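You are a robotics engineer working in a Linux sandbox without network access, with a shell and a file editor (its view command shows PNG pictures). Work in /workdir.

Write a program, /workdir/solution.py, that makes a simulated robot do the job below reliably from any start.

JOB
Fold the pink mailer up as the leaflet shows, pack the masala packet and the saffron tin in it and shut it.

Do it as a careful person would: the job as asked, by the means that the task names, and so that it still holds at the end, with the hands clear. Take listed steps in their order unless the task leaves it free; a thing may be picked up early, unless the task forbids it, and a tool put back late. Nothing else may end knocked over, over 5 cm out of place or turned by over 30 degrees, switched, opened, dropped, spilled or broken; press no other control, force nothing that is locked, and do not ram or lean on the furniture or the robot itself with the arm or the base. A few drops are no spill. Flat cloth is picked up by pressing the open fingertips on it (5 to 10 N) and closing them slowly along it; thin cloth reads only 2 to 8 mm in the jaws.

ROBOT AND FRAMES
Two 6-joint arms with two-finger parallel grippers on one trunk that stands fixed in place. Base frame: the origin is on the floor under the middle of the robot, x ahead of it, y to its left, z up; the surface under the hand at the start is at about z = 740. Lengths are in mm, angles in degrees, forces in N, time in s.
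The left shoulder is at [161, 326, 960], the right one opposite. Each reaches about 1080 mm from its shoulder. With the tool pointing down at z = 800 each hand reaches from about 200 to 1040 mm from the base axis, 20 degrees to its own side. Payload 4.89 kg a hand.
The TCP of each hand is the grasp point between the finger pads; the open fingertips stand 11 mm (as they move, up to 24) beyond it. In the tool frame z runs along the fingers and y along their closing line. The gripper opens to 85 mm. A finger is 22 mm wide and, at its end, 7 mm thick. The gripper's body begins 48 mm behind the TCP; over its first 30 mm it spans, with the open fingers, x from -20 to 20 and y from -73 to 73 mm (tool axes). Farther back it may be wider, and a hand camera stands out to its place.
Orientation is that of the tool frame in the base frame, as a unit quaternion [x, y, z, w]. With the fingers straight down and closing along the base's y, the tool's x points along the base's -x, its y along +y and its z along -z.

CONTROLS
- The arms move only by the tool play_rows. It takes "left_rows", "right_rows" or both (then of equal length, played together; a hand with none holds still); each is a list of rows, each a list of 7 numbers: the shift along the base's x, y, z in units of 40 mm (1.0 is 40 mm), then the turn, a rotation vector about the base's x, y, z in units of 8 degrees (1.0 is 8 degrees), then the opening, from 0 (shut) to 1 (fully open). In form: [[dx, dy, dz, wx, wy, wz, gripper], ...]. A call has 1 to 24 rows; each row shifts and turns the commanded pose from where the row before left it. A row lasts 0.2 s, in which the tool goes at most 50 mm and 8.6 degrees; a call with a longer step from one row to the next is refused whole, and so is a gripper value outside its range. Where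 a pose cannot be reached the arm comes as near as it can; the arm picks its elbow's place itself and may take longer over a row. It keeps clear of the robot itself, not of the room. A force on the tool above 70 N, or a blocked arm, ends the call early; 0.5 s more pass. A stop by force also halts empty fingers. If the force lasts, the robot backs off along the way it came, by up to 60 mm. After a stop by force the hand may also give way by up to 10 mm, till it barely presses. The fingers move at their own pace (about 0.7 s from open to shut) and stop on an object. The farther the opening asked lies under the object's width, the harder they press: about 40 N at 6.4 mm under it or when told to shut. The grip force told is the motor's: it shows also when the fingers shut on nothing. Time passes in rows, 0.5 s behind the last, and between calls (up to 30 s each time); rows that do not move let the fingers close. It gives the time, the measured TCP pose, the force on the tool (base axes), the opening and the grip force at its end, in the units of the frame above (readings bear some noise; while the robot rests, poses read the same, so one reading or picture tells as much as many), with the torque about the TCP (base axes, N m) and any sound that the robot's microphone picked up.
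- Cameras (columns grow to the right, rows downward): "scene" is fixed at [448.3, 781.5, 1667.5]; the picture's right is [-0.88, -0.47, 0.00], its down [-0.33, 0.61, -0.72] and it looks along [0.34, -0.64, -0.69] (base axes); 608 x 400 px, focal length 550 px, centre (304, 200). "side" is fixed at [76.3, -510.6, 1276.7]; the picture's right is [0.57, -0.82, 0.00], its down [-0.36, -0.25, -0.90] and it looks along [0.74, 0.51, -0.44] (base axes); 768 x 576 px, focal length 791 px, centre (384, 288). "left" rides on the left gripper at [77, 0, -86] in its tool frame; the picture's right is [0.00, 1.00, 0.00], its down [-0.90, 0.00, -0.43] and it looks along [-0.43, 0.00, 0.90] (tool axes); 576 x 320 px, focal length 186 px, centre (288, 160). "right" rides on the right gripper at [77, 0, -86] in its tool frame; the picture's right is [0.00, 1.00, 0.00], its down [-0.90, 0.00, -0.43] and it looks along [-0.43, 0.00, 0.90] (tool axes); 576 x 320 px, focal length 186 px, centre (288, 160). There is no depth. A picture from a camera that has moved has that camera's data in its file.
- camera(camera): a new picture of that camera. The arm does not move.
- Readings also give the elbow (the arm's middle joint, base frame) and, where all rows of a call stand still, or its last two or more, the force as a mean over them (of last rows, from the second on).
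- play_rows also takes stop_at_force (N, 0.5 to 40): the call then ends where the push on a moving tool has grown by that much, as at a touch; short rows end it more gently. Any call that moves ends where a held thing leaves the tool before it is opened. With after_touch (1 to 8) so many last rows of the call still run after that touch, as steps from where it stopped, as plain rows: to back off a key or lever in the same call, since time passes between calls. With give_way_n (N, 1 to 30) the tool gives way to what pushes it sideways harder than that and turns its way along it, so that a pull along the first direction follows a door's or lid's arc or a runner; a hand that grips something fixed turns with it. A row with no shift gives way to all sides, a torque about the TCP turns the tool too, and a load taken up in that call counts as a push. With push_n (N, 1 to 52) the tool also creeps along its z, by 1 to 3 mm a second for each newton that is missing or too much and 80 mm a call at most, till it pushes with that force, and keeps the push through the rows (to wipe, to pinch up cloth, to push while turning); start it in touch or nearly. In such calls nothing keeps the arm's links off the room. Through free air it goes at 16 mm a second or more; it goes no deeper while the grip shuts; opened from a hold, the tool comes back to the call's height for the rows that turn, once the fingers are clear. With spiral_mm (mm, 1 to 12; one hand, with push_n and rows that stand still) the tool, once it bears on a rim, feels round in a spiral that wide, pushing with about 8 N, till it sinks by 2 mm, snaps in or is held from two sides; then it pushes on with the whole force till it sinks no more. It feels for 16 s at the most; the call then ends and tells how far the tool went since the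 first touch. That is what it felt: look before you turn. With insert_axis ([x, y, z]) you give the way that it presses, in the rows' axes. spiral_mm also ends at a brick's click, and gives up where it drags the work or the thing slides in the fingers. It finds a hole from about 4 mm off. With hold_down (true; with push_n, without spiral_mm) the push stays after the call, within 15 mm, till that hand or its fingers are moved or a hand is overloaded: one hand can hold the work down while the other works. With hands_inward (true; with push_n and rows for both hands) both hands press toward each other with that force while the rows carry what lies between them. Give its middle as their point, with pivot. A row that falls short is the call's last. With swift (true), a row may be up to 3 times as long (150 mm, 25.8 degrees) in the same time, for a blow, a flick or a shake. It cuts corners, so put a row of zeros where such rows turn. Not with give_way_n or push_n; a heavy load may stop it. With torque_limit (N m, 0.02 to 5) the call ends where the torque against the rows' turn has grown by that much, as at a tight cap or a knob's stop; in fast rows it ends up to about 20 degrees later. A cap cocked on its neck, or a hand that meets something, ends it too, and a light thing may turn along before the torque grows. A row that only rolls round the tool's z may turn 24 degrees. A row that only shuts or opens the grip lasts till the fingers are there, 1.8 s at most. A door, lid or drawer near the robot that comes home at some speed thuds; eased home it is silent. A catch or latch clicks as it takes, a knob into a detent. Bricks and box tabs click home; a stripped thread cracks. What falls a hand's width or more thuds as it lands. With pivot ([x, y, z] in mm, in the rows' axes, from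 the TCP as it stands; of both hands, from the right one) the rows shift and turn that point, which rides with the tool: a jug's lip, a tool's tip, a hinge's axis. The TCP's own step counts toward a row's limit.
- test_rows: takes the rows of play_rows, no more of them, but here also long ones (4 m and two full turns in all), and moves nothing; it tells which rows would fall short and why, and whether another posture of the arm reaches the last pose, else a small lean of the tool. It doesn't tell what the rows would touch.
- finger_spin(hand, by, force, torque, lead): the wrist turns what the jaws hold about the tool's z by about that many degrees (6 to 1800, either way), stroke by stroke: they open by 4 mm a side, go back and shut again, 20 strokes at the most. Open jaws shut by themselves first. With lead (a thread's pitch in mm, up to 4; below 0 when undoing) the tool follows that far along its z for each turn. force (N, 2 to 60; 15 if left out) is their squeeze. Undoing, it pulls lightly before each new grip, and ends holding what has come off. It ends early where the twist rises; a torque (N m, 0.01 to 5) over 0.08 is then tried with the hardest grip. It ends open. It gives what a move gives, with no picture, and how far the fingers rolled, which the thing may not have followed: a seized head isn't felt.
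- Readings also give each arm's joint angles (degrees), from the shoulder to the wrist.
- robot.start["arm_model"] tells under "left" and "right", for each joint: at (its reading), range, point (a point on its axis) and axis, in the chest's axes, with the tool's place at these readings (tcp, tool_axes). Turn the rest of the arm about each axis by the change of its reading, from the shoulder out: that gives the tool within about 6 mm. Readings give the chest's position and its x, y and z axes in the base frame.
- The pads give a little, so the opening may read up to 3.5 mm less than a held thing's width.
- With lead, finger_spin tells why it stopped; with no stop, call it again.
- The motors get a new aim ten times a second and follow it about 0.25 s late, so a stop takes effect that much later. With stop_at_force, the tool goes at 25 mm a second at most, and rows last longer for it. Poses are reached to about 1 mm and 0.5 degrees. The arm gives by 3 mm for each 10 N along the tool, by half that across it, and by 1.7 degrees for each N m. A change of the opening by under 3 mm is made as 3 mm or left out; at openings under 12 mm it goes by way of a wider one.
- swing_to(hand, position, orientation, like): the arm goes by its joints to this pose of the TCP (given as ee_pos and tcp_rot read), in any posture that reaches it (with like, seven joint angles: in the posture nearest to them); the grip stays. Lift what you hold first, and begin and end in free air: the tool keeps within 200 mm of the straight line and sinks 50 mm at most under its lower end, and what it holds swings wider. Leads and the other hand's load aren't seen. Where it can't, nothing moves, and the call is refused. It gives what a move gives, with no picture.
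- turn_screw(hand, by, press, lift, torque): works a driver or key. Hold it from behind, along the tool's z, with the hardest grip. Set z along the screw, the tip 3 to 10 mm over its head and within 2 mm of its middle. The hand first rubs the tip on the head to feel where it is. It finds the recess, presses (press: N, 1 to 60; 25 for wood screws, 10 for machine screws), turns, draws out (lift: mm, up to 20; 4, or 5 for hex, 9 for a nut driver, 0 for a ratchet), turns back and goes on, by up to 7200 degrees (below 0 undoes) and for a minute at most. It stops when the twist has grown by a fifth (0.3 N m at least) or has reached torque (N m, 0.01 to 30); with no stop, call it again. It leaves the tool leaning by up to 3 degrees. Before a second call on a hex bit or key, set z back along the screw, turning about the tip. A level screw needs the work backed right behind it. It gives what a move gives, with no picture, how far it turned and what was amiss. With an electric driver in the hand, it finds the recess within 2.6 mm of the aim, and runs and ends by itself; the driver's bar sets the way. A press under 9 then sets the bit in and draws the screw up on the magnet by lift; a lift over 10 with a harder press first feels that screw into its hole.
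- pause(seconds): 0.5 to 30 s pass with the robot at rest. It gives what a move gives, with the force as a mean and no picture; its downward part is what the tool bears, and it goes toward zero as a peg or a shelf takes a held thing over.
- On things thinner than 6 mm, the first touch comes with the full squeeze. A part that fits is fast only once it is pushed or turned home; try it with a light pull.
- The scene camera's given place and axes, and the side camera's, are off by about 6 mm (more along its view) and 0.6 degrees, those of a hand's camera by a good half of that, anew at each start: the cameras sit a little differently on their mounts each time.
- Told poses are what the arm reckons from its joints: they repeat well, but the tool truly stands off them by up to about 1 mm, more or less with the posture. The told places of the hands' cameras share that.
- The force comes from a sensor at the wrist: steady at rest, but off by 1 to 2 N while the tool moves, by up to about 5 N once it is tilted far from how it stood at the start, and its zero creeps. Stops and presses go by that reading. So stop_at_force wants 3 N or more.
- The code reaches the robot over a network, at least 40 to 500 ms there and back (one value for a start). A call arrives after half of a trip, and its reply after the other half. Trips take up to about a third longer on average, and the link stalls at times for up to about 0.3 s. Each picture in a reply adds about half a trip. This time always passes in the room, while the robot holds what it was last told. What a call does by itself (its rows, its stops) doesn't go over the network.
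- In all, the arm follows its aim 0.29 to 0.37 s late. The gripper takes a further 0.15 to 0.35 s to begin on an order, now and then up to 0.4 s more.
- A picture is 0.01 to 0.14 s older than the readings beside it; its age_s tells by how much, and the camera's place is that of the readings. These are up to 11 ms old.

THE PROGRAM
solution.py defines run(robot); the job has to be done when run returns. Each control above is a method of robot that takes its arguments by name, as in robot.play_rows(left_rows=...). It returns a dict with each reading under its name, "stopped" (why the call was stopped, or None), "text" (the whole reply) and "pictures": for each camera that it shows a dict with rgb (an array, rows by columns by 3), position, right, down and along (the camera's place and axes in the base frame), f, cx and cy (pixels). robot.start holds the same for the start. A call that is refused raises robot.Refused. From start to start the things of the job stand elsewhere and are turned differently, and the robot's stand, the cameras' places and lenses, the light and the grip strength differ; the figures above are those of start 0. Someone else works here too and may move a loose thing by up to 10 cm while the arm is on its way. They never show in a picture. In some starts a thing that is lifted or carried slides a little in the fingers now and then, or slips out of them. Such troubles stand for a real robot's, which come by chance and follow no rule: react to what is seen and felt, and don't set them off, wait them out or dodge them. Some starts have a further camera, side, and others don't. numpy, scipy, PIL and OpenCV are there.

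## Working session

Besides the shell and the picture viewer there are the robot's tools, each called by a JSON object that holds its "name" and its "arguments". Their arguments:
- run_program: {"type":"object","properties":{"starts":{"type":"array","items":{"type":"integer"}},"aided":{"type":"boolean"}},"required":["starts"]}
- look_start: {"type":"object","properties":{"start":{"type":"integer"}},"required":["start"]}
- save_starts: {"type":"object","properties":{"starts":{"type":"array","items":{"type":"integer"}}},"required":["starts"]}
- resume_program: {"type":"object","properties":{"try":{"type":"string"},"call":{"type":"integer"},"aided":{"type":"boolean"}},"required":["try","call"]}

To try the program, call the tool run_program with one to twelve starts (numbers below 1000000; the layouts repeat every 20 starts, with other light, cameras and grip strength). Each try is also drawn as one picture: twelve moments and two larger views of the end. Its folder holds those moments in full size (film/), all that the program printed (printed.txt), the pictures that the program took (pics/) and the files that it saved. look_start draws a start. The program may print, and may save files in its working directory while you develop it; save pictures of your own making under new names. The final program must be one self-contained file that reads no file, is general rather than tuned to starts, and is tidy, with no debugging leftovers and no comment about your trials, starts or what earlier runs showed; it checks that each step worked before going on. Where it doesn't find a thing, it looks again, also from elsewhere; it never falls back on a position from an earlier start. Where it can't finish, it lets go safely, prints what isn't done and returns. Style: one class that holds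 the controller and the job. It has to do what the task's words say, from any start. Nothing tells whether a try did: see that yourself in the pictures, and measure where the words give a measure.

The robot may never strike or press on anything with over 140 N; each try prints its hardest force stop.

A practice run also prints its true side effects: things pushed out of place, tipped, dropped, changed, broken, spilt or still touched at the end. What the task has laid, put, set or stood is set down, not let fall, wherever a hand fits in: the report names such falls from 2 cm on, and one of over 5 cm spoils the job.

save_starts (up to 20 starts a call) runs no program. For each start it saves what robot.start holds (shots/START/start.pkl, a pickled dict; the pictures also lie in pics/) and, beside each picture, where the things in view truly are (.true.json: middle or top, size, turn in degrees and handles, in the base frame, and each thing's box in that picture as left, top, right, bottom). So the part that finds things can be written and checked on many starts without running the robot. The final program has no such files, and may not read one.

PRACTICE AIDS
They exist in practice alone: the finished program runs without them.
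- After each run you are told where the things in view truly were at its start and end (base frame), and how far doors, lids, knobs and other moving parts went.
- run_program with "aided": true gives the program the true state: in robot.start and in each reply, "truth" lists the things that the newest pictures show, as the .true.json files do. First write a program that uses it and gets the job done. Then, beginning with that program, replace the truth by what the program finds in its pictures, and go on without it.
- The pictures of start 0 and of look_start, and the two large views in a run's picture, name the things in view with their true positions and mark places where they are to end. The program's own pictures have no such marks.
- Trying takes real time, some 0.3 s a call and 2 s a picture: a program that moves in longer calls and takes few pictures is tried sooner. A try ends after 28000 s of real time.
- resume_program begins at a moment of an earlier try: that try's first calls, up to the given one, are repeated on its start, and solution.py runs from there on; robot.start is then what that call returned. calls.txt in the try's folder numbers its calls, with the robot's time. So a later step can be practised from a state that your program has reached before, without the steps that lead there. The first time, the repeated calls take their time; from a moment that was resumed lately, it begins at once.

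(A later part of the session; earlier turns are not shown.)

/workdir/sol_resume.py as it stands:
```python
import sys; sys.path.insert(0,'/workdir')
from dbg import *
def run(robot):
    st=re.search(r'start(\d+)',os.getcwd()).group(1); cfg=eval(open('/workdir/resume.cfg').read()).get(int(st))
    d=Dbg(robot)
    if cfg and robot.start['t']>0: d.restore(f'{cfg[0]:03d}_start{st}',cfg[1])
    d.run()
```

```bash
cd /workdir && sed -n 850,1130p job.py; cat dbg.py; cat lg.py
```

```text
            self.move({hand: [self.ear_push(side, end, a) for a in range(140, 39, -20)] + [middle, after]})
        self.lift(HAND[-side], 110)
        self.look()
        return min(self.mailer[ear] for ear in ears) > 60

    def wall_push(self, side, u, v, z, lean, pitch, opening=50.0):
        """The inner fingertip at this point of a side."""
        along = np.array([-side * sin(lean), cos(lean) * sin(pitch), -cos(lean) * cos(pitch)])
        return self.pose((side * u, v, z), along, (0, -cos(pitch), -sin(pitch)), opening, finger=(-side, 0, 0))

    def raise_flap(self, side):
        """Bend a side flap up from where it overhangs the table."""
        def at(angle, v=-37):
            return self.wall_push(side, 88 + 112 * cos(angle) + 7 * sin(angle), v, 112 * sin(angle) - 12 * cos(angle), 0, 56, 0.0)

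        hand = HAND[side]
        self.place(1.5, 0)
        self.hold_base(side, self.wall_push(side, 200, -75, 100, 0, 56, 0.0))
        self.expected = {hand + " wall": 48}
        self.move({hand: [at(-8, -75), at(-8)]})
        self.move({hand: [at(a) for a in range(0, 101, 10)]}, step=20)
        self.move({hand: [at(80), at(60), at(40), at(40, -80), over(at(40, -80), 110)]})
        self.lift(HAND[-side], 110)
        self.look()
        return self.mailer[hand + " wall"] > 32

    def ear_jaws(self, z, opening):
        return self.pose((85, 8, z), (0, sin(28), -cos(28)), opening=opening)

    def square_walls(self):
        """The left fingers draw their ears together, which stands both long walls up; the right hand pinches its ears to keep them so."""
        def tips(z, opening):
            return self.pose((-90, 0, z), camera=(-1, 0, 0), opening=opening)

        self.move({"left": tips(150, 85), "right": self.ear_jaws(130, 32)})
        self.approach({"left": tips(75, 85), "right": self.ear_jaws(105, 32)})
        self.expected = {"front": 87, "back": 87, "left wall": 33}
        self.move({"left": tips(56, 85)}, step=10, rest=1)
        for z, opening in ((52, 65), (46, 45), (41.5, 24)):
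            self.move({"left": tips(z, opening)}, rest=2)
        self.move({"right": self.ear_jaws(22, 32)}, step=25)
        self.grip("right", 0, 3)
        self.expect_between("right", 1.5, 7, "the ears")
        self.lift("left", 110)
        self.tow("right")
        self.move({"right": over(self.aim["right"], -5)})
        self.look(["left"])
        if min(self.mailer["front"], self.mailer["back"]) < 78:
            raise Stuck("the long walls do not stand upright")

    def tow(self, hand):
        """Slide the held mailer to its working place: square, in the middle and clear of the table's edge."""
        p, R, opening = self.aim[hand]
        held, turn = self.local(p), about_z(-90 - self.mailer["yaw"])
        self.mailer = {**self.mailer, "x": self.edge + INSET, "y": 0.0, "yaw": -90.0}
        self.move({hand: (self.world(held), turn * R, opening)}, step=15)

    def wall_jaws(self, side, z, opening, u=85.0, v=22.0, lean=0.0):
        """Jaws astride a side wall, the hand leaning over the box by this angle."""
        return self.pose((side * u, v, z), (side * sin(lean), cos(lean) * sin(33), -cos(lean) * cos(33)), (0, -cos(33), -sin(33)), opening)

    def roll_wall(self, side):
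        """Raise a side wall, roll its lining over the ears, pinch the two together and press the rim till the tabs click."""
        hand = HAND[side]
        self.expected.update({hand + " wall": 90, hand + " rim": 88, hand + " lining": 92})
        way = [self.wall_push(side, 88 + 112 * cos(a) + 7 * sin(a), -12, 112 * sin(a) - 6 * cos(a), 32, 45) for a in range(30, 91, 10)]
        self.move({hand: [self.wall_push(side, 225, -25, z, 32, 45) for z in (150, 52)] + way[:1]})
        self.move({hand: way}, step=20)
        way = [(88 - 46 * sin(a) + 6 * cos(a), np.interp(a, (0, 90), (-12, 0)), 72 + 40 * cos(a),
                np.interp(a, (20, 90), (32, 8)), np.interp(a, (0, 90), (45, 20))) for a in range(15, 91, 15)]
        way += [(41, 4, 59, 5, 22), (43, 9, 47, 2, 26), (47, 14, 37, 0, 30)]
        self.move({hand: [self.wall_push(side, *point) for point in way]}, step=10)
        self.move({hand: self.wall_jaws(side, 25, 46, u=73, lean=8)}, step=10, rest=1)
        self.clicks = 0
        for outward in (5, 7, 3, 9, 5):
            if self.squeeze_wall(side):
                self.seat_wall(side, outward)
            if self.clicks:
                return
        raise Stuck(f"the {hand} wall's tabs do not click")

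    def squeeze_wall(self, side):
        """Pinch the lining to the wall. The hand rights itself as it shuts, which lifts the tabs over the base."""
        hand = HAND[side]
        self.grip(hand, np.clip(self.opening(hand) + 4, 20, 46), 0)
        self.move({hand: self.wall_jaws(side, 23, self.aim[hand][2], lean=8)})
        self.grip(hand, 16, 3)
        self.move({hand: [self.wall_jaws(side, 23, 13, lean=lean) for lean in (6, 4, 2, 0)]}, rest=1)
        self.grip(hand, 0, 3)
        return 7 < self.opening(hand) < 12.5

    def seat_wall(self, side, outward):
        """From a pinch: the inner finger keeps the lining upright, while the palm presses the rim down."""
        hand = HAND[side]
        u = abs(self.local(self.tips(hand))[0])
        self.grip(hand, 15)
        self.move({hand: [self.wall_jaws(side, z, 15, u + outward) for z in (19, 19, 0, 0)] + [self.wall_jaws(side, 23, 15, u)]}, step=5)

    def hold_wall(self):
        self.move({"left": self.wall_jaws(-1, 28, 15, v=8)})
        self.grip("left", 0, 3)
        self.expect_between("left", 7, 12.5, "the left wall")
        self.move({"left": over(self.aim["left"], -4)})

    def let_go(self, hands):
        self.move({hand: (*self.aim[hand][:2], 24.0) for hand in hands}, rest=2)
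        self.move({hand: over(self.aim[hand], 130) for hand in hands})

    def lock_walls(self):
        if self.mailer["left rim"] > 25:
            raise Unfinished("a side wall is left half rolled")
        self.square_walls()
        self.roll_wall(-1)
        self.hold_wall()
        self.let_go(["right"])
        self.look(["right"])
        self.roll_wall(1)
        self.seat_wall(-1, 3)
        self.let_go(HANDS)
        self.expected.update(front=88, back=88)
        self.look()
        return min(self.mailer[crease] for crease in ("front", "back", "left wall", "right wall")) > 78

    def fetch_box(self):
        """Bring the open box back by its left wall if it has left its working place."""
        if np.hypot(self.mailer["x"] - self.edge - INSET, self.mailer["y"]) + 3 * abs(wrap(self.mailer["yaw"] + 90)) > 45:
            self.approach({"left": [self.wall_jaws(-1, z, 40, v=v) for z, v in ((130, -30), (85, 8))]})
            self.move({"left": self.wall_jaws(-1, 28, 40, v=8)}, step=15)
            self.hold_wall()
            self.tow("left")
            self.let_go(["left"])
            self.look()

    # ---- the lid

    def lid_axes(self, lid):
        """The lid's hinge, its way from the hinge and its inner normal."""
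        slope = 88 + lid
        return np.array([0, 54 + 65 * cos(88), CARD / 2 + 65 * sin(88)]), np.array([0, cos(slope), sin(slope)]), np.array([0, -sin(slope), cos(slope)])

    def lid_jaws(self, back=0.0, opening=0.0):
        hinge, up, _ = self.lid_axes(self.mailer["lid"])
        along = (sin(55), 0, 0) - up * cos(55)
        return self.pose(hinge + (-62, 0, 0) + 66 * up - back * along, along, (-1, 0, 0), opening)

    def tuck_push(self, angle):
        hinge, up, inward = self.lid_axes(self.mailer["lid"])
        out, normal = up * cos(angle) + inward * sin(angle), inward * cos(angle) - up * sin(angle)
        return self.pose(hinge + 104.6 * up + 42 * out - CARD / 2 * normal, (-sin(15), 0, -cos(15)), toward=normal)

    def crease_tuck(self):
        """The left hand pinches the lid, and the right one pushes the tuck over."""
        self.fetch_box()
        behind = self.tuck_push(-25)
        self.approach({"left": self.lid_jaws(95, 40), "right": over(behind, 50)})
        self.move({"left": self.lid_jaws(0, 40), "right": behind}, step=25)
        self.grip("left", 0, 3)
        self.expect_between("left", 1.5, 5, "the lid")
        self.expected = {"tuck": 56}
        self.move({"right": [self.tuck_push(a) for a in range(-10, 121, 10)]}, step=10)
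        self.move({"right": [self.tuck_push(a) for a in range(100, 19, -20)] + [over(behind, 40)]})
        self.grip("left", 36)
        self.move({"left": self.lid_jaws(110, 36)})
        self.look()
        return self.mailer["tuck"] > 35

    def wing_jaws(self, side, wing, lid, back=0.0, opening=0.0):
        hinge, up, inward = self.lid_axes(lid)
        out = np.array([side * cos(wing), 0, 0]) + inward * sin(wing)
        along = -(out * sin(35) + up * cos(35))
        return self.pose(hinge + (side * 77, 0, 0) + 56 * up + 26 * out - back * along, along, out, opening)

    def fold_wings(self):
        """Both hands fold the wings and tip the lid by them until they have entered the box."""
        def both(poses):
            return {hand: [self.wing_jaws(side, max(wing, self.mailer[hand + " wing"]), *rest) for wing, *rest in poses] for side, hand in HAND.items()}

        self.fetch_box()
        lid = self.mailer["lid"]
        self.approach(both([(0, lid, 80, 40)]))
        self.move(both([(0, lid, 0, 40)]))
        self.move(both([(0, lid)]), rest=3)
        for hand in HANDS:
            self.expect_between(hand, 1.5, 5, "its wing")
        self.expected = dict(TUCKED)
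        self.move(both([(a, 0) for a in range(0, 97, 8)] + [(np.interp(a, (20, 36), (96, 92)), a) for a in range(4, 37, 4)]))

    def leave_wing(self, side):
        self.grip(HAND[side], 34)
        self.move({HAND[side]: self.wing_jaws(side, 92, 36, 80, 34)})

    def astride(self, lid, tuck, at=36.0):
        """One fingertip on the tuck, this far from its crease, the other on the lid."""
        hinge, up, inward = self.lid_axes(lid)
        along_lid, off_lid = 104.6 + at * cos(tuck) + CARD / 2 * sin(tuck), at * sin(tuck) - CARD / 2 * cos(tuck)
        front = hinge + along_lid * up + off_lid * inward
        rear = hinge + (along_lid - np.sqrt(ASTRIDE ** 2 - (off_lid + CARD / 2) ** 2)) * up - CARD / 2 * inward
        return self.pose((front + rear) / 2 + (15, 0, 0), np.cross((1, 0, 0), front - rear), (1, 0, 0), ASTRIDE)

    def tuck_in(self):
        """The right hand bends the tuck under and brings the lid down, while the left one steadies the box."""
        entered = self.mailer["lid"] > 28 and min(self.mailer[hand + " wing"] for hand in HANDS) > 75
        lid, tuck = self.mailer["lid"] + 3 if entered else 36, self.mailer["tuck"]
        if not entered:
            self.fold_wings()
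            self.leave_wing(1)
        first = self.astride(lid, tuck)
        way = {"right": [self.pose((150, -90, 230), camera=(1, -1, 0), opening=ASTRIDE), over(first, 70), over(first, 25)]}
        (self.approach if entered else self.move)(way)
        self.expected = dict(TUCKED)
        self.move({"right": first})
        if not entered:
            self.leave_wing(-1)
        self.steady(-1)
        way = [*np.linspace((lid, tuck, 36), (48, 120, 36), 12), (53, 122, 36), (58, 122, 35), (63, 119, 32), (68, 112, 26), (73, 103, 19), (78, 94, 12)]
        self.move({"right": [self.astride(*point) for point in way]}, step=5, rest=1)
        self.lift("right", 100)
        self.lift("left", 100)
        self.look()
        return self.mailer["lid"] > 55 and self.mailer["tuck"] > 92 and min(self.mailer[hand + " wing"] for hand in HANDS) > 75

    def press_lid(self):
        above, near, home = (self.pose((0, -30, z), (0, sin(10), -cos(10))) for z in (170, 115, 61))
        self.approach({"right": [above, near]})
        self.expected = {"lid": 90, "tuck": 90}
        self.move({"right": home}, step=6, rest=2)
        height = self.tips("right")[2] - TABLE
        self.lift("right", 100)
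        self.look()
        return height < 71 and self.mailer["lid"] > 84

    # ---- the job

    def attempt(self, what, tries, step, *arguments):
        """Repeat a step until its own check passes."""
        for _ in range(tries):
            try:
                if step(*arguments):
                    return
            except Stuck as trouble:
                print(f"{what}: {trouble}")
                self.back_off()
                self.look()
        raise Unfinished("it did not work")

    def steps(self):
        return [("find the blank", 4, self.survey),
                ("clear the packet out of the way", 5, self.make_room, PACKET),
                ("clear the tin out of the way", 5, self.make_room, TIN),
                ("lay the blank at the table's edge", 2, self.place),
                ("crease the back wall", 3, self.raise_back),
                ("fold the back wall", 3, self.fold_back),
                ("fold the front wall", 3, self.fold_front),
                ("fold the right ears", 3, self.fold_ears, 1),
                ("fold the left ears", 3, self.fold_ears, -1),
                ("raise the left wall", 3, self.raise_flap, -1),
                ("raise the right wall", 3, self.raise_flap, 1),
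                ("roll the side walls in", 3, self.lock_walls),
                ("pack the tin", 10, self.pack, TIN, 1),
                ("pack the packet", 10, self.pack, PACKET, -1),
                ("fold the tuck", 3, self.crease_tuck),
                ("tuck the lid in", 4, self.tuck_in),
                ("press the lid shut", 3, self.press_lid)]

    def run(self):
        steps = self.steps()
        for index, step in enumerate(steps):
            try:
                self.attempt(*step)
            except (Unfinished, Stuck, self.robot.Refused) as trouble:
                print(f"Stopped at '{step[0]}': {trouble}. Not done: {', '.join(s[0] for s in steps[index:])}.")
                with suppress(self.robot.Refused):
                    self.back_off()
                return
        print("The mailer is folded, packed and shut.")


def run(robot):
    Job(robot).run()
# development wrapper: logs to log.txt, saves camera replies and checkpoints
import pickle,time,sys,os,re,numpy as np,cv2,job
from job import *
np.set_printoptions(precision=1,suppress=True,linewidth=220)
def short(n):
    n=n.replace('pink mailer ','')
    for a,b in (('front wall','front'),('back wall','back'),('tuck flap','tuck'),('outer wall','wall'),('wall top','rim'),('inner wall','lining'),('lid wing','wing')): n=n.replace(a,b)
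    return n
def ab(n): return n[0].upper()+''.join(w[:2] for w in n.split()[1:]) if ' ' in n else n[:2].upper()
class Tap:
    def __init__(s,robot,d): s.r,s.d,s.start,s.Refused=robot,d,robot.start,robot.Refused
    def __getattr__(s,name):
        def f(**k):
            fr=sys._getframe(1)
            while fr.f_code.co_name in('move','grip','lift','hold','approach','carry'): fr=fr.f_back
            if name=='play_rows' and fr.f_code.co_name in s.d.slow:
                n=max(len(v) for a,v in k.items() if a.endswith('rows')); c=s.d.slow[fr.f_code.co_name]
                for i in range(0,n,c):
                    kk={a:(v[i:i+c] if a.endswith('rows') else v) for a,v in k.items()}; r=s.r.play_rows(**kk); s.d.called(name,kk,r)
                    if r['stopped']:
                        r=dict(r); r['stopped']=re.sub(r'row (\d+)',lambda m:f'row {int(m.group(1))+i}',r['stopped']); break
                return r
            r=getattr(s.r,name)(**k); s.d.called(name,k,r); return r
        return f
class Dbg(job.Job):
    film=(); slow={}
    def __init__(s,robot,n=0):
        s.f=open('log.txt','w'); s.n=n; s.th={}; s.shots=[]; s.fresh=set(); s.t0=time.time(); s.idx=0; os.makedirs('d',exist_ok=True); s.raw=robot; s.nlook=0; s.label=''
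        super().__init__(Tap(robot,s)); s.eat(robot.start)
    def log(s,*a): print(*a,file=s.f,flush=True)
    def eat(s,r):
        for t in r.get('truth') or []: s.th[short(t['name'])]=t; s.fresh.add(short(t['name']))
    def tstate(s):
        m=s.th.get('pink mailer')
        return m and dict(x=m['centre'][0],y=m['centre'][1],yaw=m['yaw'],**{k:s.th[k]['now'] for k in FLAT if k in s.th and k in s.fresh})
    def called(s,name,k,r):
        s.n+=1; s.eat(r)
        if name=='camera':
            c=k['camera']; p=dict(r['pictures'][c]); p['rgb']=cv2.imencode('.png',np.ascontiguousarray(p['rgb']))[1]
            s.shots.append((c,p,{k:v for k,v in s.reply.items() if k.startswith(HANDS)})); return
        if name!='play_rows': return
        s.fresh=set(); s.eat(r); o=''; fr=sys._getframe(2)
        while fr.f_code.co_name in('move','grip','lift','hold','f','approach','carry'): fr=fr.f_back
        for h in HANDS:
            if h+'_rows' not in k and np.linalg.norm(r[h+'_force'])<4: continue
            tp=np.array(r[h+'_ee_pos'])+Rot.from_quat(r[h+'_tcp_rot']).apply([0,0,reach(r[h+'_gripper_width'])]); f=r[h+'_force']
            if s.mailer: tp=s.local(tp); f=about_z(-s.mailer['yaw']).apply(f)
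            o+=f" {h[0].upper()}({tp[0]:.0f},{tp[1]:.0f},{tp[2]:.0f}) F({f[0]:.0f},{f[1]:.0f},{f[2]:.0f}) w{r[h+'_gripper_width']:.1f}"
        for l in r['text'].split('\n'):
            if l and not l.startswith(('t:','left_','right_','chest','left joints allow','right joints allow','stops so far')) and l!=r['stopped']: o+=' | '+l[:150]
        if r['stopped']: o+=' STOP '+r['stopped'][:200]
        ang=' '.join(f"{ab(c)}={s.th[c]['now']:.0f}" for c in FLAT if c in s.fresh and abs(s.th[c]['now'])>2)
        if s.slow and s.mailer and 'pink mailer' in s.fresh: m=s.th['pink mailer']; q=s.local(np.array(m['centre'])); ang+=f" M({q[0]:.1f},{q[1]:.1f},{q[2]:.1f};{wrap(m['yaw']-s.mailer['yaw']):.1f})"
        s.log(f"  {s.n} t={r['t']:.0f} {fr.f_code.co_name}{o}"+(' ~ '+ang if ang else ''))
        if fr.f_code.co_name in s.film:
            for c in s.filmcams: s.eat(s.raw.camera(camera=c)); s.n+=1
    filmcams=('scene',)
    def peep(s,tag,keys=('front','back'),cams=('scene','left','right')):
        s.fresh=set()
        for c in cams:
            if not all(k in s.fresh for k in keys): s.eat(s.raw.camera(camera=c)); s.n+=1
        o=' '.join(f"{h[0].upper()}{s.local(s.tips(h)).round().astype(int).tolist()} f{s.reply[h+'_force'][2]:.0f} w{s.opening(h):.0f}" for h in HANDS)
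        s.log('@',tag,o,*[f"{ab(k)}={s.th[k]['now']:.1f}" for k in keys if k in s.fresh])
    def dump(s,kind,**k):
        s.nlook+=1; pickle.dump(dict(kind=kind,shots=s.shots,mounts=s.mounts,mailer=s.mailer,edge=s.edge,truth=s.tstate(),th=dict(s.th),fresh=set(s.fresh),label=s.label,**k),open(f'd/{s.nlook:02d}_{kind}.pkl','wb')); s.shots=[]
    def report(s,tag):
        m,t=s.mailer,s.tstate(); o=f"#{s.n} {tag}{s.nlook} in {m['x']-s.edge:.1f} y {m['y']:.1f} yaw {m['yaw']:.1f}"
        if t: o+=f" err({m['x']-t['x']:.1f},{m['y']-t['y']:.1f},{wrap(m['yaw']-t['yaw']):.1f})"
        for c in FLAT:
            tv=t.get(c) if t else None
            if abs(m[c])>4 or abs(tv or 0)>4: o+=f" {ab(c)}={m[c]:.0f}"+(f"/{tv:.0f}" if tv is not None else '')
        s.log(o)
    def survey(s):
        r=super().survey(); s.dump('survey'); s.report('survey'); s.log('#s',[round(float(match(s.views[i:i+2],s.mounts,s.mailer)),3) for i in range(0,8,2)]); s.log('# edge',s.edge,{c:m.round(1).tolist() for c,m in s.mounts.items()}); return r
    def look(s,hands=HANDS):
        before=dict(s.mailer); expected=dict(s.expected); t=time.process_time()
        try: super().look(hands)
        finally: s.dump('look',before=before,expected=expected); s.report(f'({time.process_time()-t:.1f}s) look')
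    def moved(s):
        r=super().moved(); t=s.tstate(); m=s.mailer; fr=sys._getframe(1)
        while fr.f_code.co_name in('confirm','approach','hold','hold_base'): fr=fr.f_back
        s.log(f"#c {s.n} {fr.f_code.co_name}{s.nlook} {r} {match(s.views,s.mounts,m):.2f}"+(f" true {np.hypot(m['x']-t['x'],m['y']-t['y'])+2*abs(wrap(m['yaw']-t['yaw'])):.1f}" if t else '')); return r
    def item(s,n):
        t=s.th.get(n); return f" true {s.local(np.array(t['centre']))} {wrap(t['yaw']-s.mailer['yaw']-90,180):.0f} tilt {t['tilt']}" if t and n in s.fresh else ''
    def peek(s,hand,name):
        r=super().peek(hand,name); s.log(f"#i peek {name[:3]} {r and np.array(r)}"+s.item(name)); return r
    def off_centre(s,name,hand):
        r=super().off_centre(name,hand); s.log(f"#i held {name[:3]} {r:.1f} tips {s.local(s.tips(hand))}"+s.item(name)); return r
    def snap(s,cameras):
        v=super().snap(cameras); name=sys._getframe(1).f_code.co_name
        if name not in ('look','survey'): s.dump(name)
        return v
    first=0
    def steps(s): return super().steps()[s.first:]
    def attempt(s,what,tries,step,*a):
        s.idx=[x[0] for x in job.Job.steps(s)].index(what); s.label=what
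        pickle.dump(dict(n=s.n,state={k:getattr(s,k) for k in('aim','mounts','mailer','edge')}),open(f'd/ck{s.idx:02d}.ck','wb'))
        s.log(f"== {s.idx} {what} call {s.n} t={s.reply['t']:.0f} real {time.time()-s.t0:.0f}")
        def wrapped(*a):
            try: r=step(*a)
            except Exception as e: s.log('!! ',type(e).__name__,str(e)[:200]); raise
            if not r: s.log('!! check failed')
            return r
        super().attempt(what,tries,wrapped,*a)
    def restore(s,run,idx):
        import glob; c=pickle.load(open(glob.glob(f'/workdir/runs/{run}*/d/ck{idx:02d}.ck')[0],'rb')); s.n=c['n']; s.__dict__.update(c['state']); s.first=idx
# compact log view: lg.py RUN_start [from-step] [to-step] [crease regex] [skip regex]
import sys,re,glob
f=glob.glob(f'/workdir/runs/{sys.argv[1]}*/log.txt')[0]; a=int(sys.argv[2]); b=int(sys.argv[3]); keep=sys.argv[4] if len(sys.argv)>4 else '.'; skip=sys.argv[5] if len(sys.argv)>5 else 'XXX'
on=False
for l in open(f):
    l=l.rstrip()
    if l.startswith('=='): on=a<=int(l.split()[1])<=b
    if not on or l.startswith('  ') and re.search(skip,l.split()[2]): continue
    l=re.sub(r'; the commanded pose[^~]*',' ',l); l=re.sub(r' t=\d+','',l,count=1); l=l.replace('stopped in ','')
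    print(' '.join(w for w in l.split() if not re.match(r'[A-Z][A-Za-z]+=',w) or re.match(keep,w))[:190])
```

```bash
cd /workdir && cp sol_resume.py solution.py && echo '{}' > resume.cfg && cp job.py job_v041.py && python -c "import job, dbg"
```

```text
(no output)
```

{"name": "run_program", "arguments": {"starts": [30,42,25,43,44,45], "aided": true}}

```text
start 30: the program ran to its end; ended at 573 s after 448 calls; force stops 0; side effects: none; picture: runs/041_start30/film.png
truly, at the start (base frame, mm): pink mailer middle [744.0, -82.0, 741.0], turned -112.0 degrees; masala packet middle [812.0, 245.0, 749.0], turned 65.0 degrees; pink mailer inside top [748.0, -84.0, 743.0], turned -112.0 degrees; saffron tin middle [727.0, -380.0, 749.0], turned -177.0 degrees; pink mailer right inner wall middle [672.0, -260.0, 741.0], turned to 0.0 degrees (shut 90.0, open 0.0); pink mailer right front ear middle [624.0, -151.0, 741.0], turned to -0.0 degrees (shut 90.0, open 0.0); pink mailer right wall top middle [685.0, -227.0, 741.0], turned to 0.0 degrees (shut 90.0, open 0.0); pink mailer right outer wall middle [699.0, -194.0, 741.0], turned to -0.0 degrees (shut 90.0, open 0.0); pink mailer left front ear middle [707.0, 51.0, 741.0], turned to -0.0 degrees (shut 90.0, open 0.0); pink mailer front wall middle [665.0, -50.0, 741.0], turned to 0.0 degrees (shut 90.0, open 0.0)
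truly, at the end (base frame, mm): pink mailer right wall top middle [700.0, -86.0, 807.0], turned to 89.9 degrees (shut 90.0, open 0.0); pink mailer left wall top middle [704.0, 84.0, 807.0], turned to 90.1 degrees (shut 90.0, open 0.0); pink mailer right lid wing middle [701.0, -78.0, 780.0], turned to 89.1 degrees (shut 90.0, open 0.0); pink mailer right outer wall middle [700.0, -90.0, 774.0], turned to 89.6 degrees (shut 90.0, open 0.0); pink mailer right inner wall middle [700.0, -82.0, 775.0], turned to 89.5 degrees (shut 90.0, open 0.0); pink mailer left lid wing middle [705.0, 76.0, 780.0], turned to 89.1 degrees (shut 90.0, open 0.0); pink mailer left outer wall middle [704.0, 87.0, 774.0], turned to 89.6 degrees (shut 90.0, open 0.0); pink mailer left inner wall middle [704.0, 80.0, 775.0], turned to 89.3 degrees (shut 90.0, open 0.0); pink mailer front wall middle [647.0, 0.0, 774.0], turned to 89.3 degrees (shut 90.0, open 0.0); pink mailer tuck flap middle [650.0, 0.0, 773.0], turned to 88.1 degrees (shut 90.0, open 0.0); pink mailer lid middle [702.0, -1.0, 804.0], turned to 91.5 degrees (shut 90.0, open 0.0)
truly, parts that move: pink mailer right inner wall turns from 90 (shut) to 0 (open) degrees: 0 at the start, 0 to 110 on the way, 89.5 at the end; pink mailer right front ear turns from 90 (shut) to 0 (open) degrees: -0 at the start, -1.7 to 154.6 on the way, 89.5 at the end; pink mailer right wall top turns from 90 (shut) to 0 (open) degrees: 0 at the start, -0.5 to 99.2 on the way, 89.9 at the end; pink mailer right outer wall turns from 90 (shut) to 0 (open) degrees: -0 at the start, -0 to 96 on the way, 89.6 at the end; pink mailer left front ear turns from 90 (shut) to 0 (open) degrees: -0 at the start, -1.7 to 154.4 on the way, 89.5 at the end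; pink mailer front wall turns from 90 (shut) to 0 (open) degrees: 0 at the start, 0 to 135.6 on the way, 89.3 at the end; pink mailer right back ear turns from 90 (shut) to 0 (open) degrees: 0 at the start, -0.5 to 158.2 on the way, 89.5 at the end; pink mailer left wall top turns from 90 (shut) to 0 (open) degrees: 0 at the start, -0.2 to 98.9 on the way, 90.1 at the end
The mailer is folded, packed and shut.

start 42: the program ran to its end; ended at 651 s after 485 calls; force stops 0; side effects: none; picture: runs/041_start42/film.png
truly, at the start (base frame, mm): pink mailer middle [786.0, -184.0, 741.0], turned -12.0 degrees; masala packet middle [796.0, 249.0, 749.0], turned 111.0 degrees; pink mailer inside top [787.0, -180.0, 743.0], turned -12.0 degrees; saffron tin middle [814.0, -430.0, 749.0], turned -132.0 degrees; pink mailer left lid wing middle [723.0, 5.0, 741.0], turned to 0.0 degrees (shut 90.0, open 0.0); pink mailer left back ear middle [697.0, -78.0, 741.0], turned to 0.0 degrees (shut 90.0, open 0.0); pink mailer left inner wall middle [598.0, -144.0, 741.0], turned to 0.0 degrees (shut 90.0, open 0.0); pink mailer left front ear middle [662.0, -245.0, 741.0], turned to -0.0 degrees (shut 90.0, open 0.0); pink mailer left wall top middle [633.0, -151.0, 741.0], turned to -0.0 degrees (shut 90.0, open 0.0); pink mailer front wall middle [768.0, -268.0, 741.0], turned to 0.0 degrees (shut 90.0, open 0.0); pink mailer left outer wall middle [668.0, -159.0, 741.0], turned to -0.0 degrees (shut 90.0, open 0.0); pink mailer lid middle [822.0, -16.0, 741.0], turned to -0.0 degrees (shut 90.0, open 0.0); pink mailer tuck flap middle [838.0, 63.0, 741.0], turned to -0.0 degrees (shut 90.0, open 0.0); pink mailer back wall middle [804.0,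 -99.0, 741.0], turned to -0.0 degrees (shut 90.0, open 0.0)
truly, at the end (base frame, mm): pink mailer left wall top middle [649.0, 89.0, 806.0], turned to 90.5 degrees (shut 90.0, open 0.0); pink mailer right wall top middle [646.0, -81.0, 806.0], turned to 90.6 degrees (shut 90.0, open 0.0); pink mailer left lid wing middle [651.0, 82.0, 780.0], turned to 89.1 degrees (shut 90.0, open 0.0); pink mailer left outer wall middle [649.0, 93.0, 774.0], turned to 89.6 degrees (shut 90.0, open 0.0); pink mailer right outer wall middle [646.0, -84.0, 774.0], turned to 89.6 degrees (shut 90.0, open 0.0); pink mailer left inner wall middle [649.0, 86.0, 774.0], turned to 88.9 degrees (shut 90.0, open 0.0); pink mailer right inner wall middle [646.0, -77.0, 774.0], turned to 88.7 degrees (shut 90.0, open 0.0); pink mailer front wall middle [593.0, 5.0, 774.0], turned to 89.3 degrees (shut 90.0, open 0.0); pink mailer lid middle [648.0, 4.0, 804.0], turned to 91.5 degrees (shut 90.0, open 0.0)
truly, parts that move: pink mailer left lid wing turns from 90 (shut) to 0 (open) degrees: 0 at the start, -0.4 to 96.5 on the way, 89.1 at the end; pink mailer left back ear turns from 90 (shut) to 0 (open) degrees: 0 at the start, -0.3 to 150 on the way, 89.5 at the end; pink mailer left inner wall turns from 90 (shut) to 0 (open) degrees: 0 at the start, 0 to 109.4 on the way, 88.9 at the end; pink mailer left front ear turns from 90 (shut) to 0 (open) degrees: -0 at the start, -1.2 to 156.2 on the way, 89.5 at the end; pink mailer left wall top turns from 90 (shut) to 0 (open) degrees: -0 at the start, -0.5 to 99.2 on the way, 90.5 at the end; pink mailer front wall turns from 90 (shut) to 0 (open) degrees: 0 at the start, 0 to 135 on the way, 89.3 at the end; pink mailer left outer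 wall turns from 90 (shut) to 0 (open) degrees: -0 at the start, -0.1 to 93.9 on the way, 89.6 at the end; pink mailer lid turns from 90 (shut) to 0 (open) degrees: -0 at the start, -5.3 to 91.5 on the way, 91.5 at the end
The mailer is folded, packed and shut.

start 25: the program ran to its end; ended at 637 s after 518 calls; force stops 0; side effects: none; picture: runs/041_start25/film.png
truly, at the start (base frame, mm): pink mailer middle [806.0, 127.0, 741.0], turned 176.0 degrees; masala packet middle [646.0, 343.0, 749.0], turned 122.0 degrees; pink mailer inside top [806.0, 123.0, 743.0], turned 176.0 degrees; saffron tin middle [632.0, -144.0, 749.0], turned 7.0 degrees; pink mailer right front ear middle [704.0, 220.0, 741.0], turned to -0.0 degrees (shut 90.0, open 0.0); pink mailer right inner wall middle [614.0, 141.0, 741.0], turned to 0.0 degrees (shut 90.0, open 0.0); pink mailer right wall top middle [650.0, 139.0, 741.0], turned to 0.0 degrees (shut 90.0, open 0.0); pink mailer tuck flap middle [787.0, -125.0, 741.0], turned to -0.0 degrees (shut 90.0, open 0.0); pink mailer right lid wing middle [692.0, -37.0, 741.0], turned to 0.0 degrees (shut 90.0, open 0.0); pink mailer right outer wall middle [685.0, 136.0, 741.0], turned to -0.0 degrees (shut 90.0, open 0.0); pink mailer lid middle [793.0, -44.0, 741.0], turned to -0.0 degrees (shut 90.0, open 0.0); pink mailer right back ear middle [691.0, 50.0, 741.0], turned to 0.0 degrees (shut 90.0, open 0.0); pink mailer front wall middle [813.0, 213.0, 741.0], turned to 0.0 degrees (shut 90.0, open 0.0); pink mailer back wall middle [800.0, 40.0, 741.0], turned to -0.0 degrees (shut 90.0, open 0.0); pink mailer left lid wing middle [894.0, -52.0, 741.0], turned to 0.0 degrees (shut 90.0, open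 0.0)
truly, at the end (base frame, mm): pink mailer right wall top middle [639.0, -86.0, 806.0], turned to 91.1 degrees (shut 90.0, open 0.0); pink mailer left wall top middle [644.0, 84.0, 806.0], turned to 91.0 degrees (shut 90.0, open 0.0); pink mailer right lid wing middle [640.0, -79.0, 780.0], turned to 89.1 degrees (shut 90.0, open 0.0); pink mailer right outer wall middle [639.0, -90.0, 774.0], turned to 89.6 degrees (shut 90.0, open 0.0); pink mailer right inner wall middle [639.0, -83.0, 774.0], turned to 88.3 degrees (shut 90.0, open 0.0); pink mailer left lid wing middle [646.0, 76.0, 780.0], turned to 89.1 degrees (shut 90.0, open 0.0); pink mailer left outer wall middle [644.0, 87.0, 774.0], turned to 89.6 degrees (shut 90.0, open 0.0); pink mailer left inner wall middle [644.0, 80.0, 774.0], turned to 88.4 degrees (shut 90.0, open 0.0); pink mailer front wall middle [587.0, 1.0, 774.0], turned to 89.3 degrees (shut 90.0, open 0.0); pink mailer lid middle [642.0, -1.0, 804.0], turned to 91.5 degrees (shut 90.0, open 0.0)
truly, parts that move: pink mailer right front ear turns from 90 (shut) to 0 (open) degrees: -0 at the start, -0 to 157.8 on the way, 89.5 at the end; pink mailer right inner wall turns from 90 (shut) to 0 (open) degrees: 0 at the start, 0 to 108.9 on the way, 88.3 at the end; pink mailer right wall top turns from 90 (shut) to 0 (open) degrees: 0 at the start, -0.7 to 99.3 on the way, 91.1 at the end; pink mailer tuck flap turns from 90 (shut) to 0 (open) degrees: -0 at the start, -0.1 to 116.2 on the way, 88.1 at the end; pink mailer right lid wing turns from 90 (shut) to 0 (open) degrees: 0 at the start, 0 to 96.2 on the way, 89.1 at the end; pink mailer right outer wall turns from 90 (shut) to 0 (open) degrees: -0 at the start, -0 to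 95.5 on the way, 89.6 at the end; pink mailer lid turns from 90 (shut) to 0 (open) degrees: -0 at the start, -3.2 to 91.5 on the way, 91.5 at the end; pink mailer right back ear turns from 90 (shut) to 0 (open) degrees: 0 at the start, -0.9 to 153.4 on the way, 89.5 at the end
The mailer is folded, packed and shut.

start 43: the program ran to its end; ended at 764 s after 479 calls; force stops 0; side effects: none; picture: runs/041_start43/film.png
truly, at the start (base frame, mm): pink mailer middle [848.0, 31.0, 741.0], turned 50.0 degrees; masala packet middle [753.0, 338.0, 749.0], turned -120.0 degrees; pink mailer inside top [845.0, 34.0, 743.0], turned 50.0 degrees; saffron tin middle [815.0, -307.0, 749.0], turned -15.0 degrees; pink mailer tuck flap middle [656.0, 195.0, 741.0], turned to -0.0 degrees (shut 90.0, open 0.0); pink mailer lid middle [717.0, 142.0, 741.0], turned to -0.0 degrees (shut 90.0, open 0.0); pink mailer right lid wing middle [783.0, 219.0, 741.0], turned to 0.0 degrees (shut 90.0, open 0.0); pink mailer left lid wing middle [652.0, 66.0, 741.0], turned to 0.0 degrees (shut 90.0, open 0.0); pink mailer left inner wall middle [723.0, -115.0, 741.0], turned to 0.0 degrees (shut 90.0, open 0.0); pink mailer back wall middle [782.0, 87.0, 741.0], turned to -0.0 degrees (shut 90.0, open 0.0); pink mailer left wall top middle [746.0, -88.0, 741.0], turned to 0.0 degrees (shut 90.0, open 0.0); pink mailer right back ear middle [854.0, 169.0, 741.0], turned to 0.0 degrees (shut 90.0, open 0.0); pink mailer left back ear middle [712.0, 4.0, 741.0], turned to 0.0 degrees (shut 90.0, open 0.0); pink mailer left outer wall middle [769.0, -61.0, 741.0], turned to -0.0 degrees (shut 90.0, open 0.0)
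truly, at the end (base frame, mm): pink mailer right wall top middle [697.0, -87.0, 806.0], turned to 91.4 degrees (shut 90.0, open 0.0); pink mailer left wall top middle [699.0, 84.0, 807.0], turned to 90.0 degrees (shut 90.0, open 0.0); pink mailer right lid wing middle [698.0, -79.0, 780.0], turned to 89.1 degrees (shut 90.0, open 0.0); pink mailer right outer wall middle [697.0, -90.0, 774.0], turned to 89.6 degrees (shut 90.0, open 0.0); pink mailer left lid wing middle [700.0, 76.0, 780.0], turned to 89.1 degrees (shut 90.0, open 0.0); pink mailer left outer wall middle [699.0, 87.0, 774.0], turned to 89.6 degrees (shut 90.0, open 0.0); pink mailer right inner wall middle [697.0, -83.0, 774.0], turned to 88.0 degrees (shut 90.0, open 0.0); pink mailer left inner wall middle [698.0, 80.0, 775.0], turned to 89.4 degrees (shut 90.0, open 0.0); pink mailer front wall middle [643.0, -1.0, 774.0], turned to 89.3 degrees (shut 90.0, open 0.0); pink mailer lid middle [698.0, -1.0, 804.0], turned to 91.5 degrees (shut 90.0, open 0.0); pink mailer back wall middle [751.0, -2.0, 774.0], turned to 91.0 degrees (shut 90.0, open 0.0)
truly, parts that move: pink mailer tuck flap turns from 90 (shut) to 0 (open) degrees: -0 at the start, -0 to 115.7 on the way, 88.1 at the end; pink mailer lid turns from 90 (shut) to 0 (open) degrees: -0 at the start, -2 to 91.5 on the way, 91.5 at the end; pink mailer right lid wing turns from 90 (shut) to 0 (open) degrees: 0 at the start, 0 to 96.4 on the way, 89.1 at the end; pink mailer left lid wing turns from 90 (shut) to 0 (open) degrees: 0 at the start, -0.4 to 95.8 on the way, 89.1 at the end; pink mailer left inner wall turns from 90 (shut) to 0 (open) degrees: 0 at the start, 0 to 108.6 on the way, 89.4 at the end; pink mailer back wall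 turns from 90 (shut) to 0 (open) degrees: -0 at the start, -0 to 134.5 on the way, 91 at the end; pink mailer left wall top turns from 90 (shut) to 0 (open) degrees: 0 at the start, -0.3 to 98.7 on the way, 90 at the end; pink mailer right back ear turns from 90 (shut) to 0 (open) degrees: 0 at the start, -0.5 to 152.6 on the way, 89.5 at the end
The mailer is folded, packed and shut.

start 44: the program ran to its end; ended at 590 s after 440 calls; force stops 0; side effects: none; picture: runs/041_start44/film.png
truly, at the start (base frame, mm): pink mailer middle [734.0, -31.0, 741.0], turned -73.0 degrees; masala packet middle [805.0, 284.0, 749.0], turned 86.0 degrees; pink mailer inside top [738.0, -30.0, 743.0], turned -73.0 degrees; saffron tin middle [905.0, -335.0, 749.0], turned -39.0 degrees; pink mailer left inner wall middle [679.0, 153.0, 741.0], turned to 0.0 degrees (shut 90.0, open 0.0); pink mailer left wall top middle [689.0, 119.0, 741.0], turned to 0.0 degrees (shut 90.0, open 0.0); pink mailer right front ear middle [684.0, -160.0, 741.0], turned to -0.0 degrees (shut 90.0, open 0.0); pink mailer right inner wall middle [789.0, -215.0, 741.0], turned to 0.0 degrees (shut 90.0, open 0.0); pink mailer left outer wall middle [699.0, 85.0, 741.0], turned to -0.0 degrees (shut 90.0, open 0.0); pink mailer right wall top middle [779.0, -181.0, 741.0], turned to 0.0 degrees (shut 90.0, open 0.0); pink mailer left back ear middle [784.0, 97.0, 741.0], turned to 0.0 degrees (shut 90.0, open 0.0); pink mailer left front ear middle [621.0, 48.0, 741.0], turned to -0.0 degrees (shut 90.0, open 0.0); pink mailer right outer wall middle [769.0, -147.0, 741.0], turned to -0.0 degrees (shut 90.0, open 0.0); pink mailer left lid wing middle [869.0, 115.0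, 741.0], turned to 0.0 degrees (shut 90.0, open 0.0); pink mailer front wall middle [651.0, -56.0, 741.0], turned to 0.0 degrees (shut 90.0, open 0.0); pink mailer back wall middle [817.0, -6.0, 741.0], turned to -0.0 degrees (shut 90.0, open 0.0)
truly, at the end (base frame, mm): pink mailer right wall top middle [699.0, -84.0, 806.0], turned to 90.4 degrees (shut 90.0, open 0.0); pink mailer left wall top middle [702.0, 86.0, 806.0], turned to 91.1 degrees (shut 90.0, open 0.0); pink mailer right outer wall middle [699.0, -87.0, 774.0], turned to 89.6 degrees (shut 90.0, open 0.0); pink mailer left lid wing middle [703.0, 78.0, 780.0], turned to 89.1 degrees (shut 90.0, open 0.0); pink mailer left outer wall middle [702.0, 90.0, 774.0], turned to 89.6 degrees (shut 90.0, open 0.0); pink mailer right inner wall middle [699.0, -80.0, 774.0], turned to 88.9 degrees (shut 90.0, open 0.0); pink mailer left inner wall middle [701.0, 82.0, 774.0], turned to 88.3 degrees (shut 90.0, open 0.0); pink mailer front wall middle [646.0, 2.0, 774.0], turned to 89.3 degrees (shut 90.0, open 0.0); pink mailer lid middle [701.0, 1.0, 804.0], turned to 91.5 degrees (shut 90.0, open 0.0)
truly, parts that move: pink mailer left inner wall turns from 90 (shut) to 0 (open) degrees: 0 at the start, 0 to 105.9 on the way, 88.3 at the end; pink mailer left wall top turns from 90 (shut) to 0 (open) degrees: 0 at the start, -0.3 to 98.9 on the way, 91.1 at the end; pink mailer right front ear turns from 90 (shut) to 0 (open) degrees: -0 at the start, -1.2 to 157.2 on the way, 89.5 at the end; pink mailer right inner wall turns from 90 (shut) to 0 (open) degrees: 0 at the start, 0 to 110.1 on the way, 88.9 at the end; pink mailer left outer wall turns from 90 (shut) to 0 (open) degrees: -0 at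 the start, -0.1 to 94.3 on the way, 89.6 at the end; pink mailer right wall top turns from 90 (shut) to 0 (open) degrees: 0 at the start, -0.6 to 99.4 on the way, 90.4 at the end; pink mailer left back ear turns from 90 (shut) to 0 (open) degrees: 0 at the start, -0.5 to 150.1 on the way, 89.5 at the end; pink mailer left front ear turns from 90 (shut) to 0 (open) degrees: -0 at the start, -1.2 to 155.7 on the way, 89.5 at the end
The mailer is folded, packed and shut.

start 45: the program ran to its end; ended at 669 s after 471 calls; force stops 0; side effects: none; picture: runs/041_start45/film.png
truly, at the start (base frame, mm): pink mailer middle [806.0, 127.0, 741.0], turned 176.0 degrees; masala packet middle [646.0, 343.0, 749.0], turned 122.0 degrees; pink mailer inside top [806.0, 123.0, 743.0], turned 176.0 degrees; saffron tin middle [632.0, -144.0, 749.0], turned 7.0 degrees; pink mailer right lid wing middle [692.0, -37.0, 741.0], turned to 0.0 degrees (shut 90.0, open 0.0); pink mailer right inner wall middle [614.0, 141.0, 741.0], turned to 0.0 degrees (shut 90.0, open 0.0); pink mailer tuck flap middle [787.0, -125.0, 741.0], turned to -0.0 degrees (shut 90.0, open 0.0); pink mailer right front ear middle [704.0, 220.0, 741.0], turned to -0.0 degrees (shut 90.0, open 0.0); pink mailer right wall top middle [650.0, 139.0, 741.0], turned to 0.0 degrees (shut 90.0, open 0.0); pink mailer right outer wall middle [685.0, 136.0, 741.0], turned to -0.0 degrees (shut 90.0, open 0.0); pink mailer lid middle [793.0, -44.0, 741.0], turned to -0.0 degrees (shut 90.0, open 0.0); pink mailer right back ear middle [691.0, 50.0, 741.0], turned to 0.0 degrees (shut 90.0, open 0.0); pink mailer front wall middle [813.0, 213.0, 741.0], turned to 0.0 degrees (shut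 90.0, open 0.0); pink mailer back wall middle [800.0, 40.0, 741.0], turned to -0.0 degrees (shut 90.0, open 0.0); pink mailer left lid wing middle [894.0, -52.0, 741.0], turned to 0.0 degrees (shut 90.0, open 0.0)
truly, at the end (base frame, mm): pink mailer right wall top middle [644.0, -84.0, 806.0], turned to 91.4 degrees (shut 90.0, open 0.0); pink mailer left wall top middle [647.0, 87.0, 807.0], turned to 89.3 degrees (shut 90.0, open 0.0); pink mailer right outer wall middle [644.0, -87.0, 774.0], turned to 89.6 degrees (shut 90.0, open 0.0); pink mailer right lid wing middle [646.0, -76.0, 780.0], turned to 89.0 degrees (shut 90.0, open 0.0); pink mailer left lid wing middle [649.0, 79.0, 780.0], turned to 89.1 degrees (shut 90.0, open 0.0); pink mailer left outer wall middle [647.0, 90.0, 774.0], turned to 89.6 degrees (shut 90.0, open 0.0); pink mailer right inner wall middle [644.0, -80.0, 774.0], turned to 88.0 degrees (shut 90.0, open 0.0); pink mailer left inner wall middle [647.0, 83.0, 775.0], turned to 90.0 degrees (shut 90.0, open 0.0); pink mailer front wall middle [591.0, 2.0, 774.0], turned to 89.3 degrees (shut 90.0, open 0.0); pink mailer lid middle [646.0, 1.0, 804.0], turned to 91.5 degrees (shut 90.0, open 0.0)
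truly, parts that move: pink mailer right lid wing turns from 90 (shut) to 0 (open) degrees: 0 at the start, 0 to 95 on the way, 89 at the end; pink mailer right inner wall turns from 90 (shut) to 0 (open) degrees: 0 at the start, 0 to 108.7 on the way, 88 at the end; pink mailer tuck flap turns from 90 (shut) to 0 (open) degrees: -0 at the start, -0.1 to 116.4 on the way, 88.1 at the end; pink mailer right front ear turns from 90 (shut) to 0 (open) degrees: -0 at the start, -0.8 to 157 on the way, 89.5 at the end; pink mailer right wall top turns from 90 (shut) to 0 (open) degrees: 0 at the start, -0.5 to 99.3 on the way, 91.4 at the end; pink mailer right outer wall turns from 90 (shut) to 0 (open) degrees: -0 at the start, -0.2 to 96.2 on the way, 89.6 at the end; pink mailer lid turns from 90 (shut) to 0 (open) degrees: -0 at the start, -1.9 to 91.5 on the way, 91.5 at the end; pink mailer right back ear turns from 90 (shut) to 0 (open) degrees: 0 at the start, -0.4 to 155.6 on the way, 89.5 at the end
The mailer is folded, packed and shut.
```

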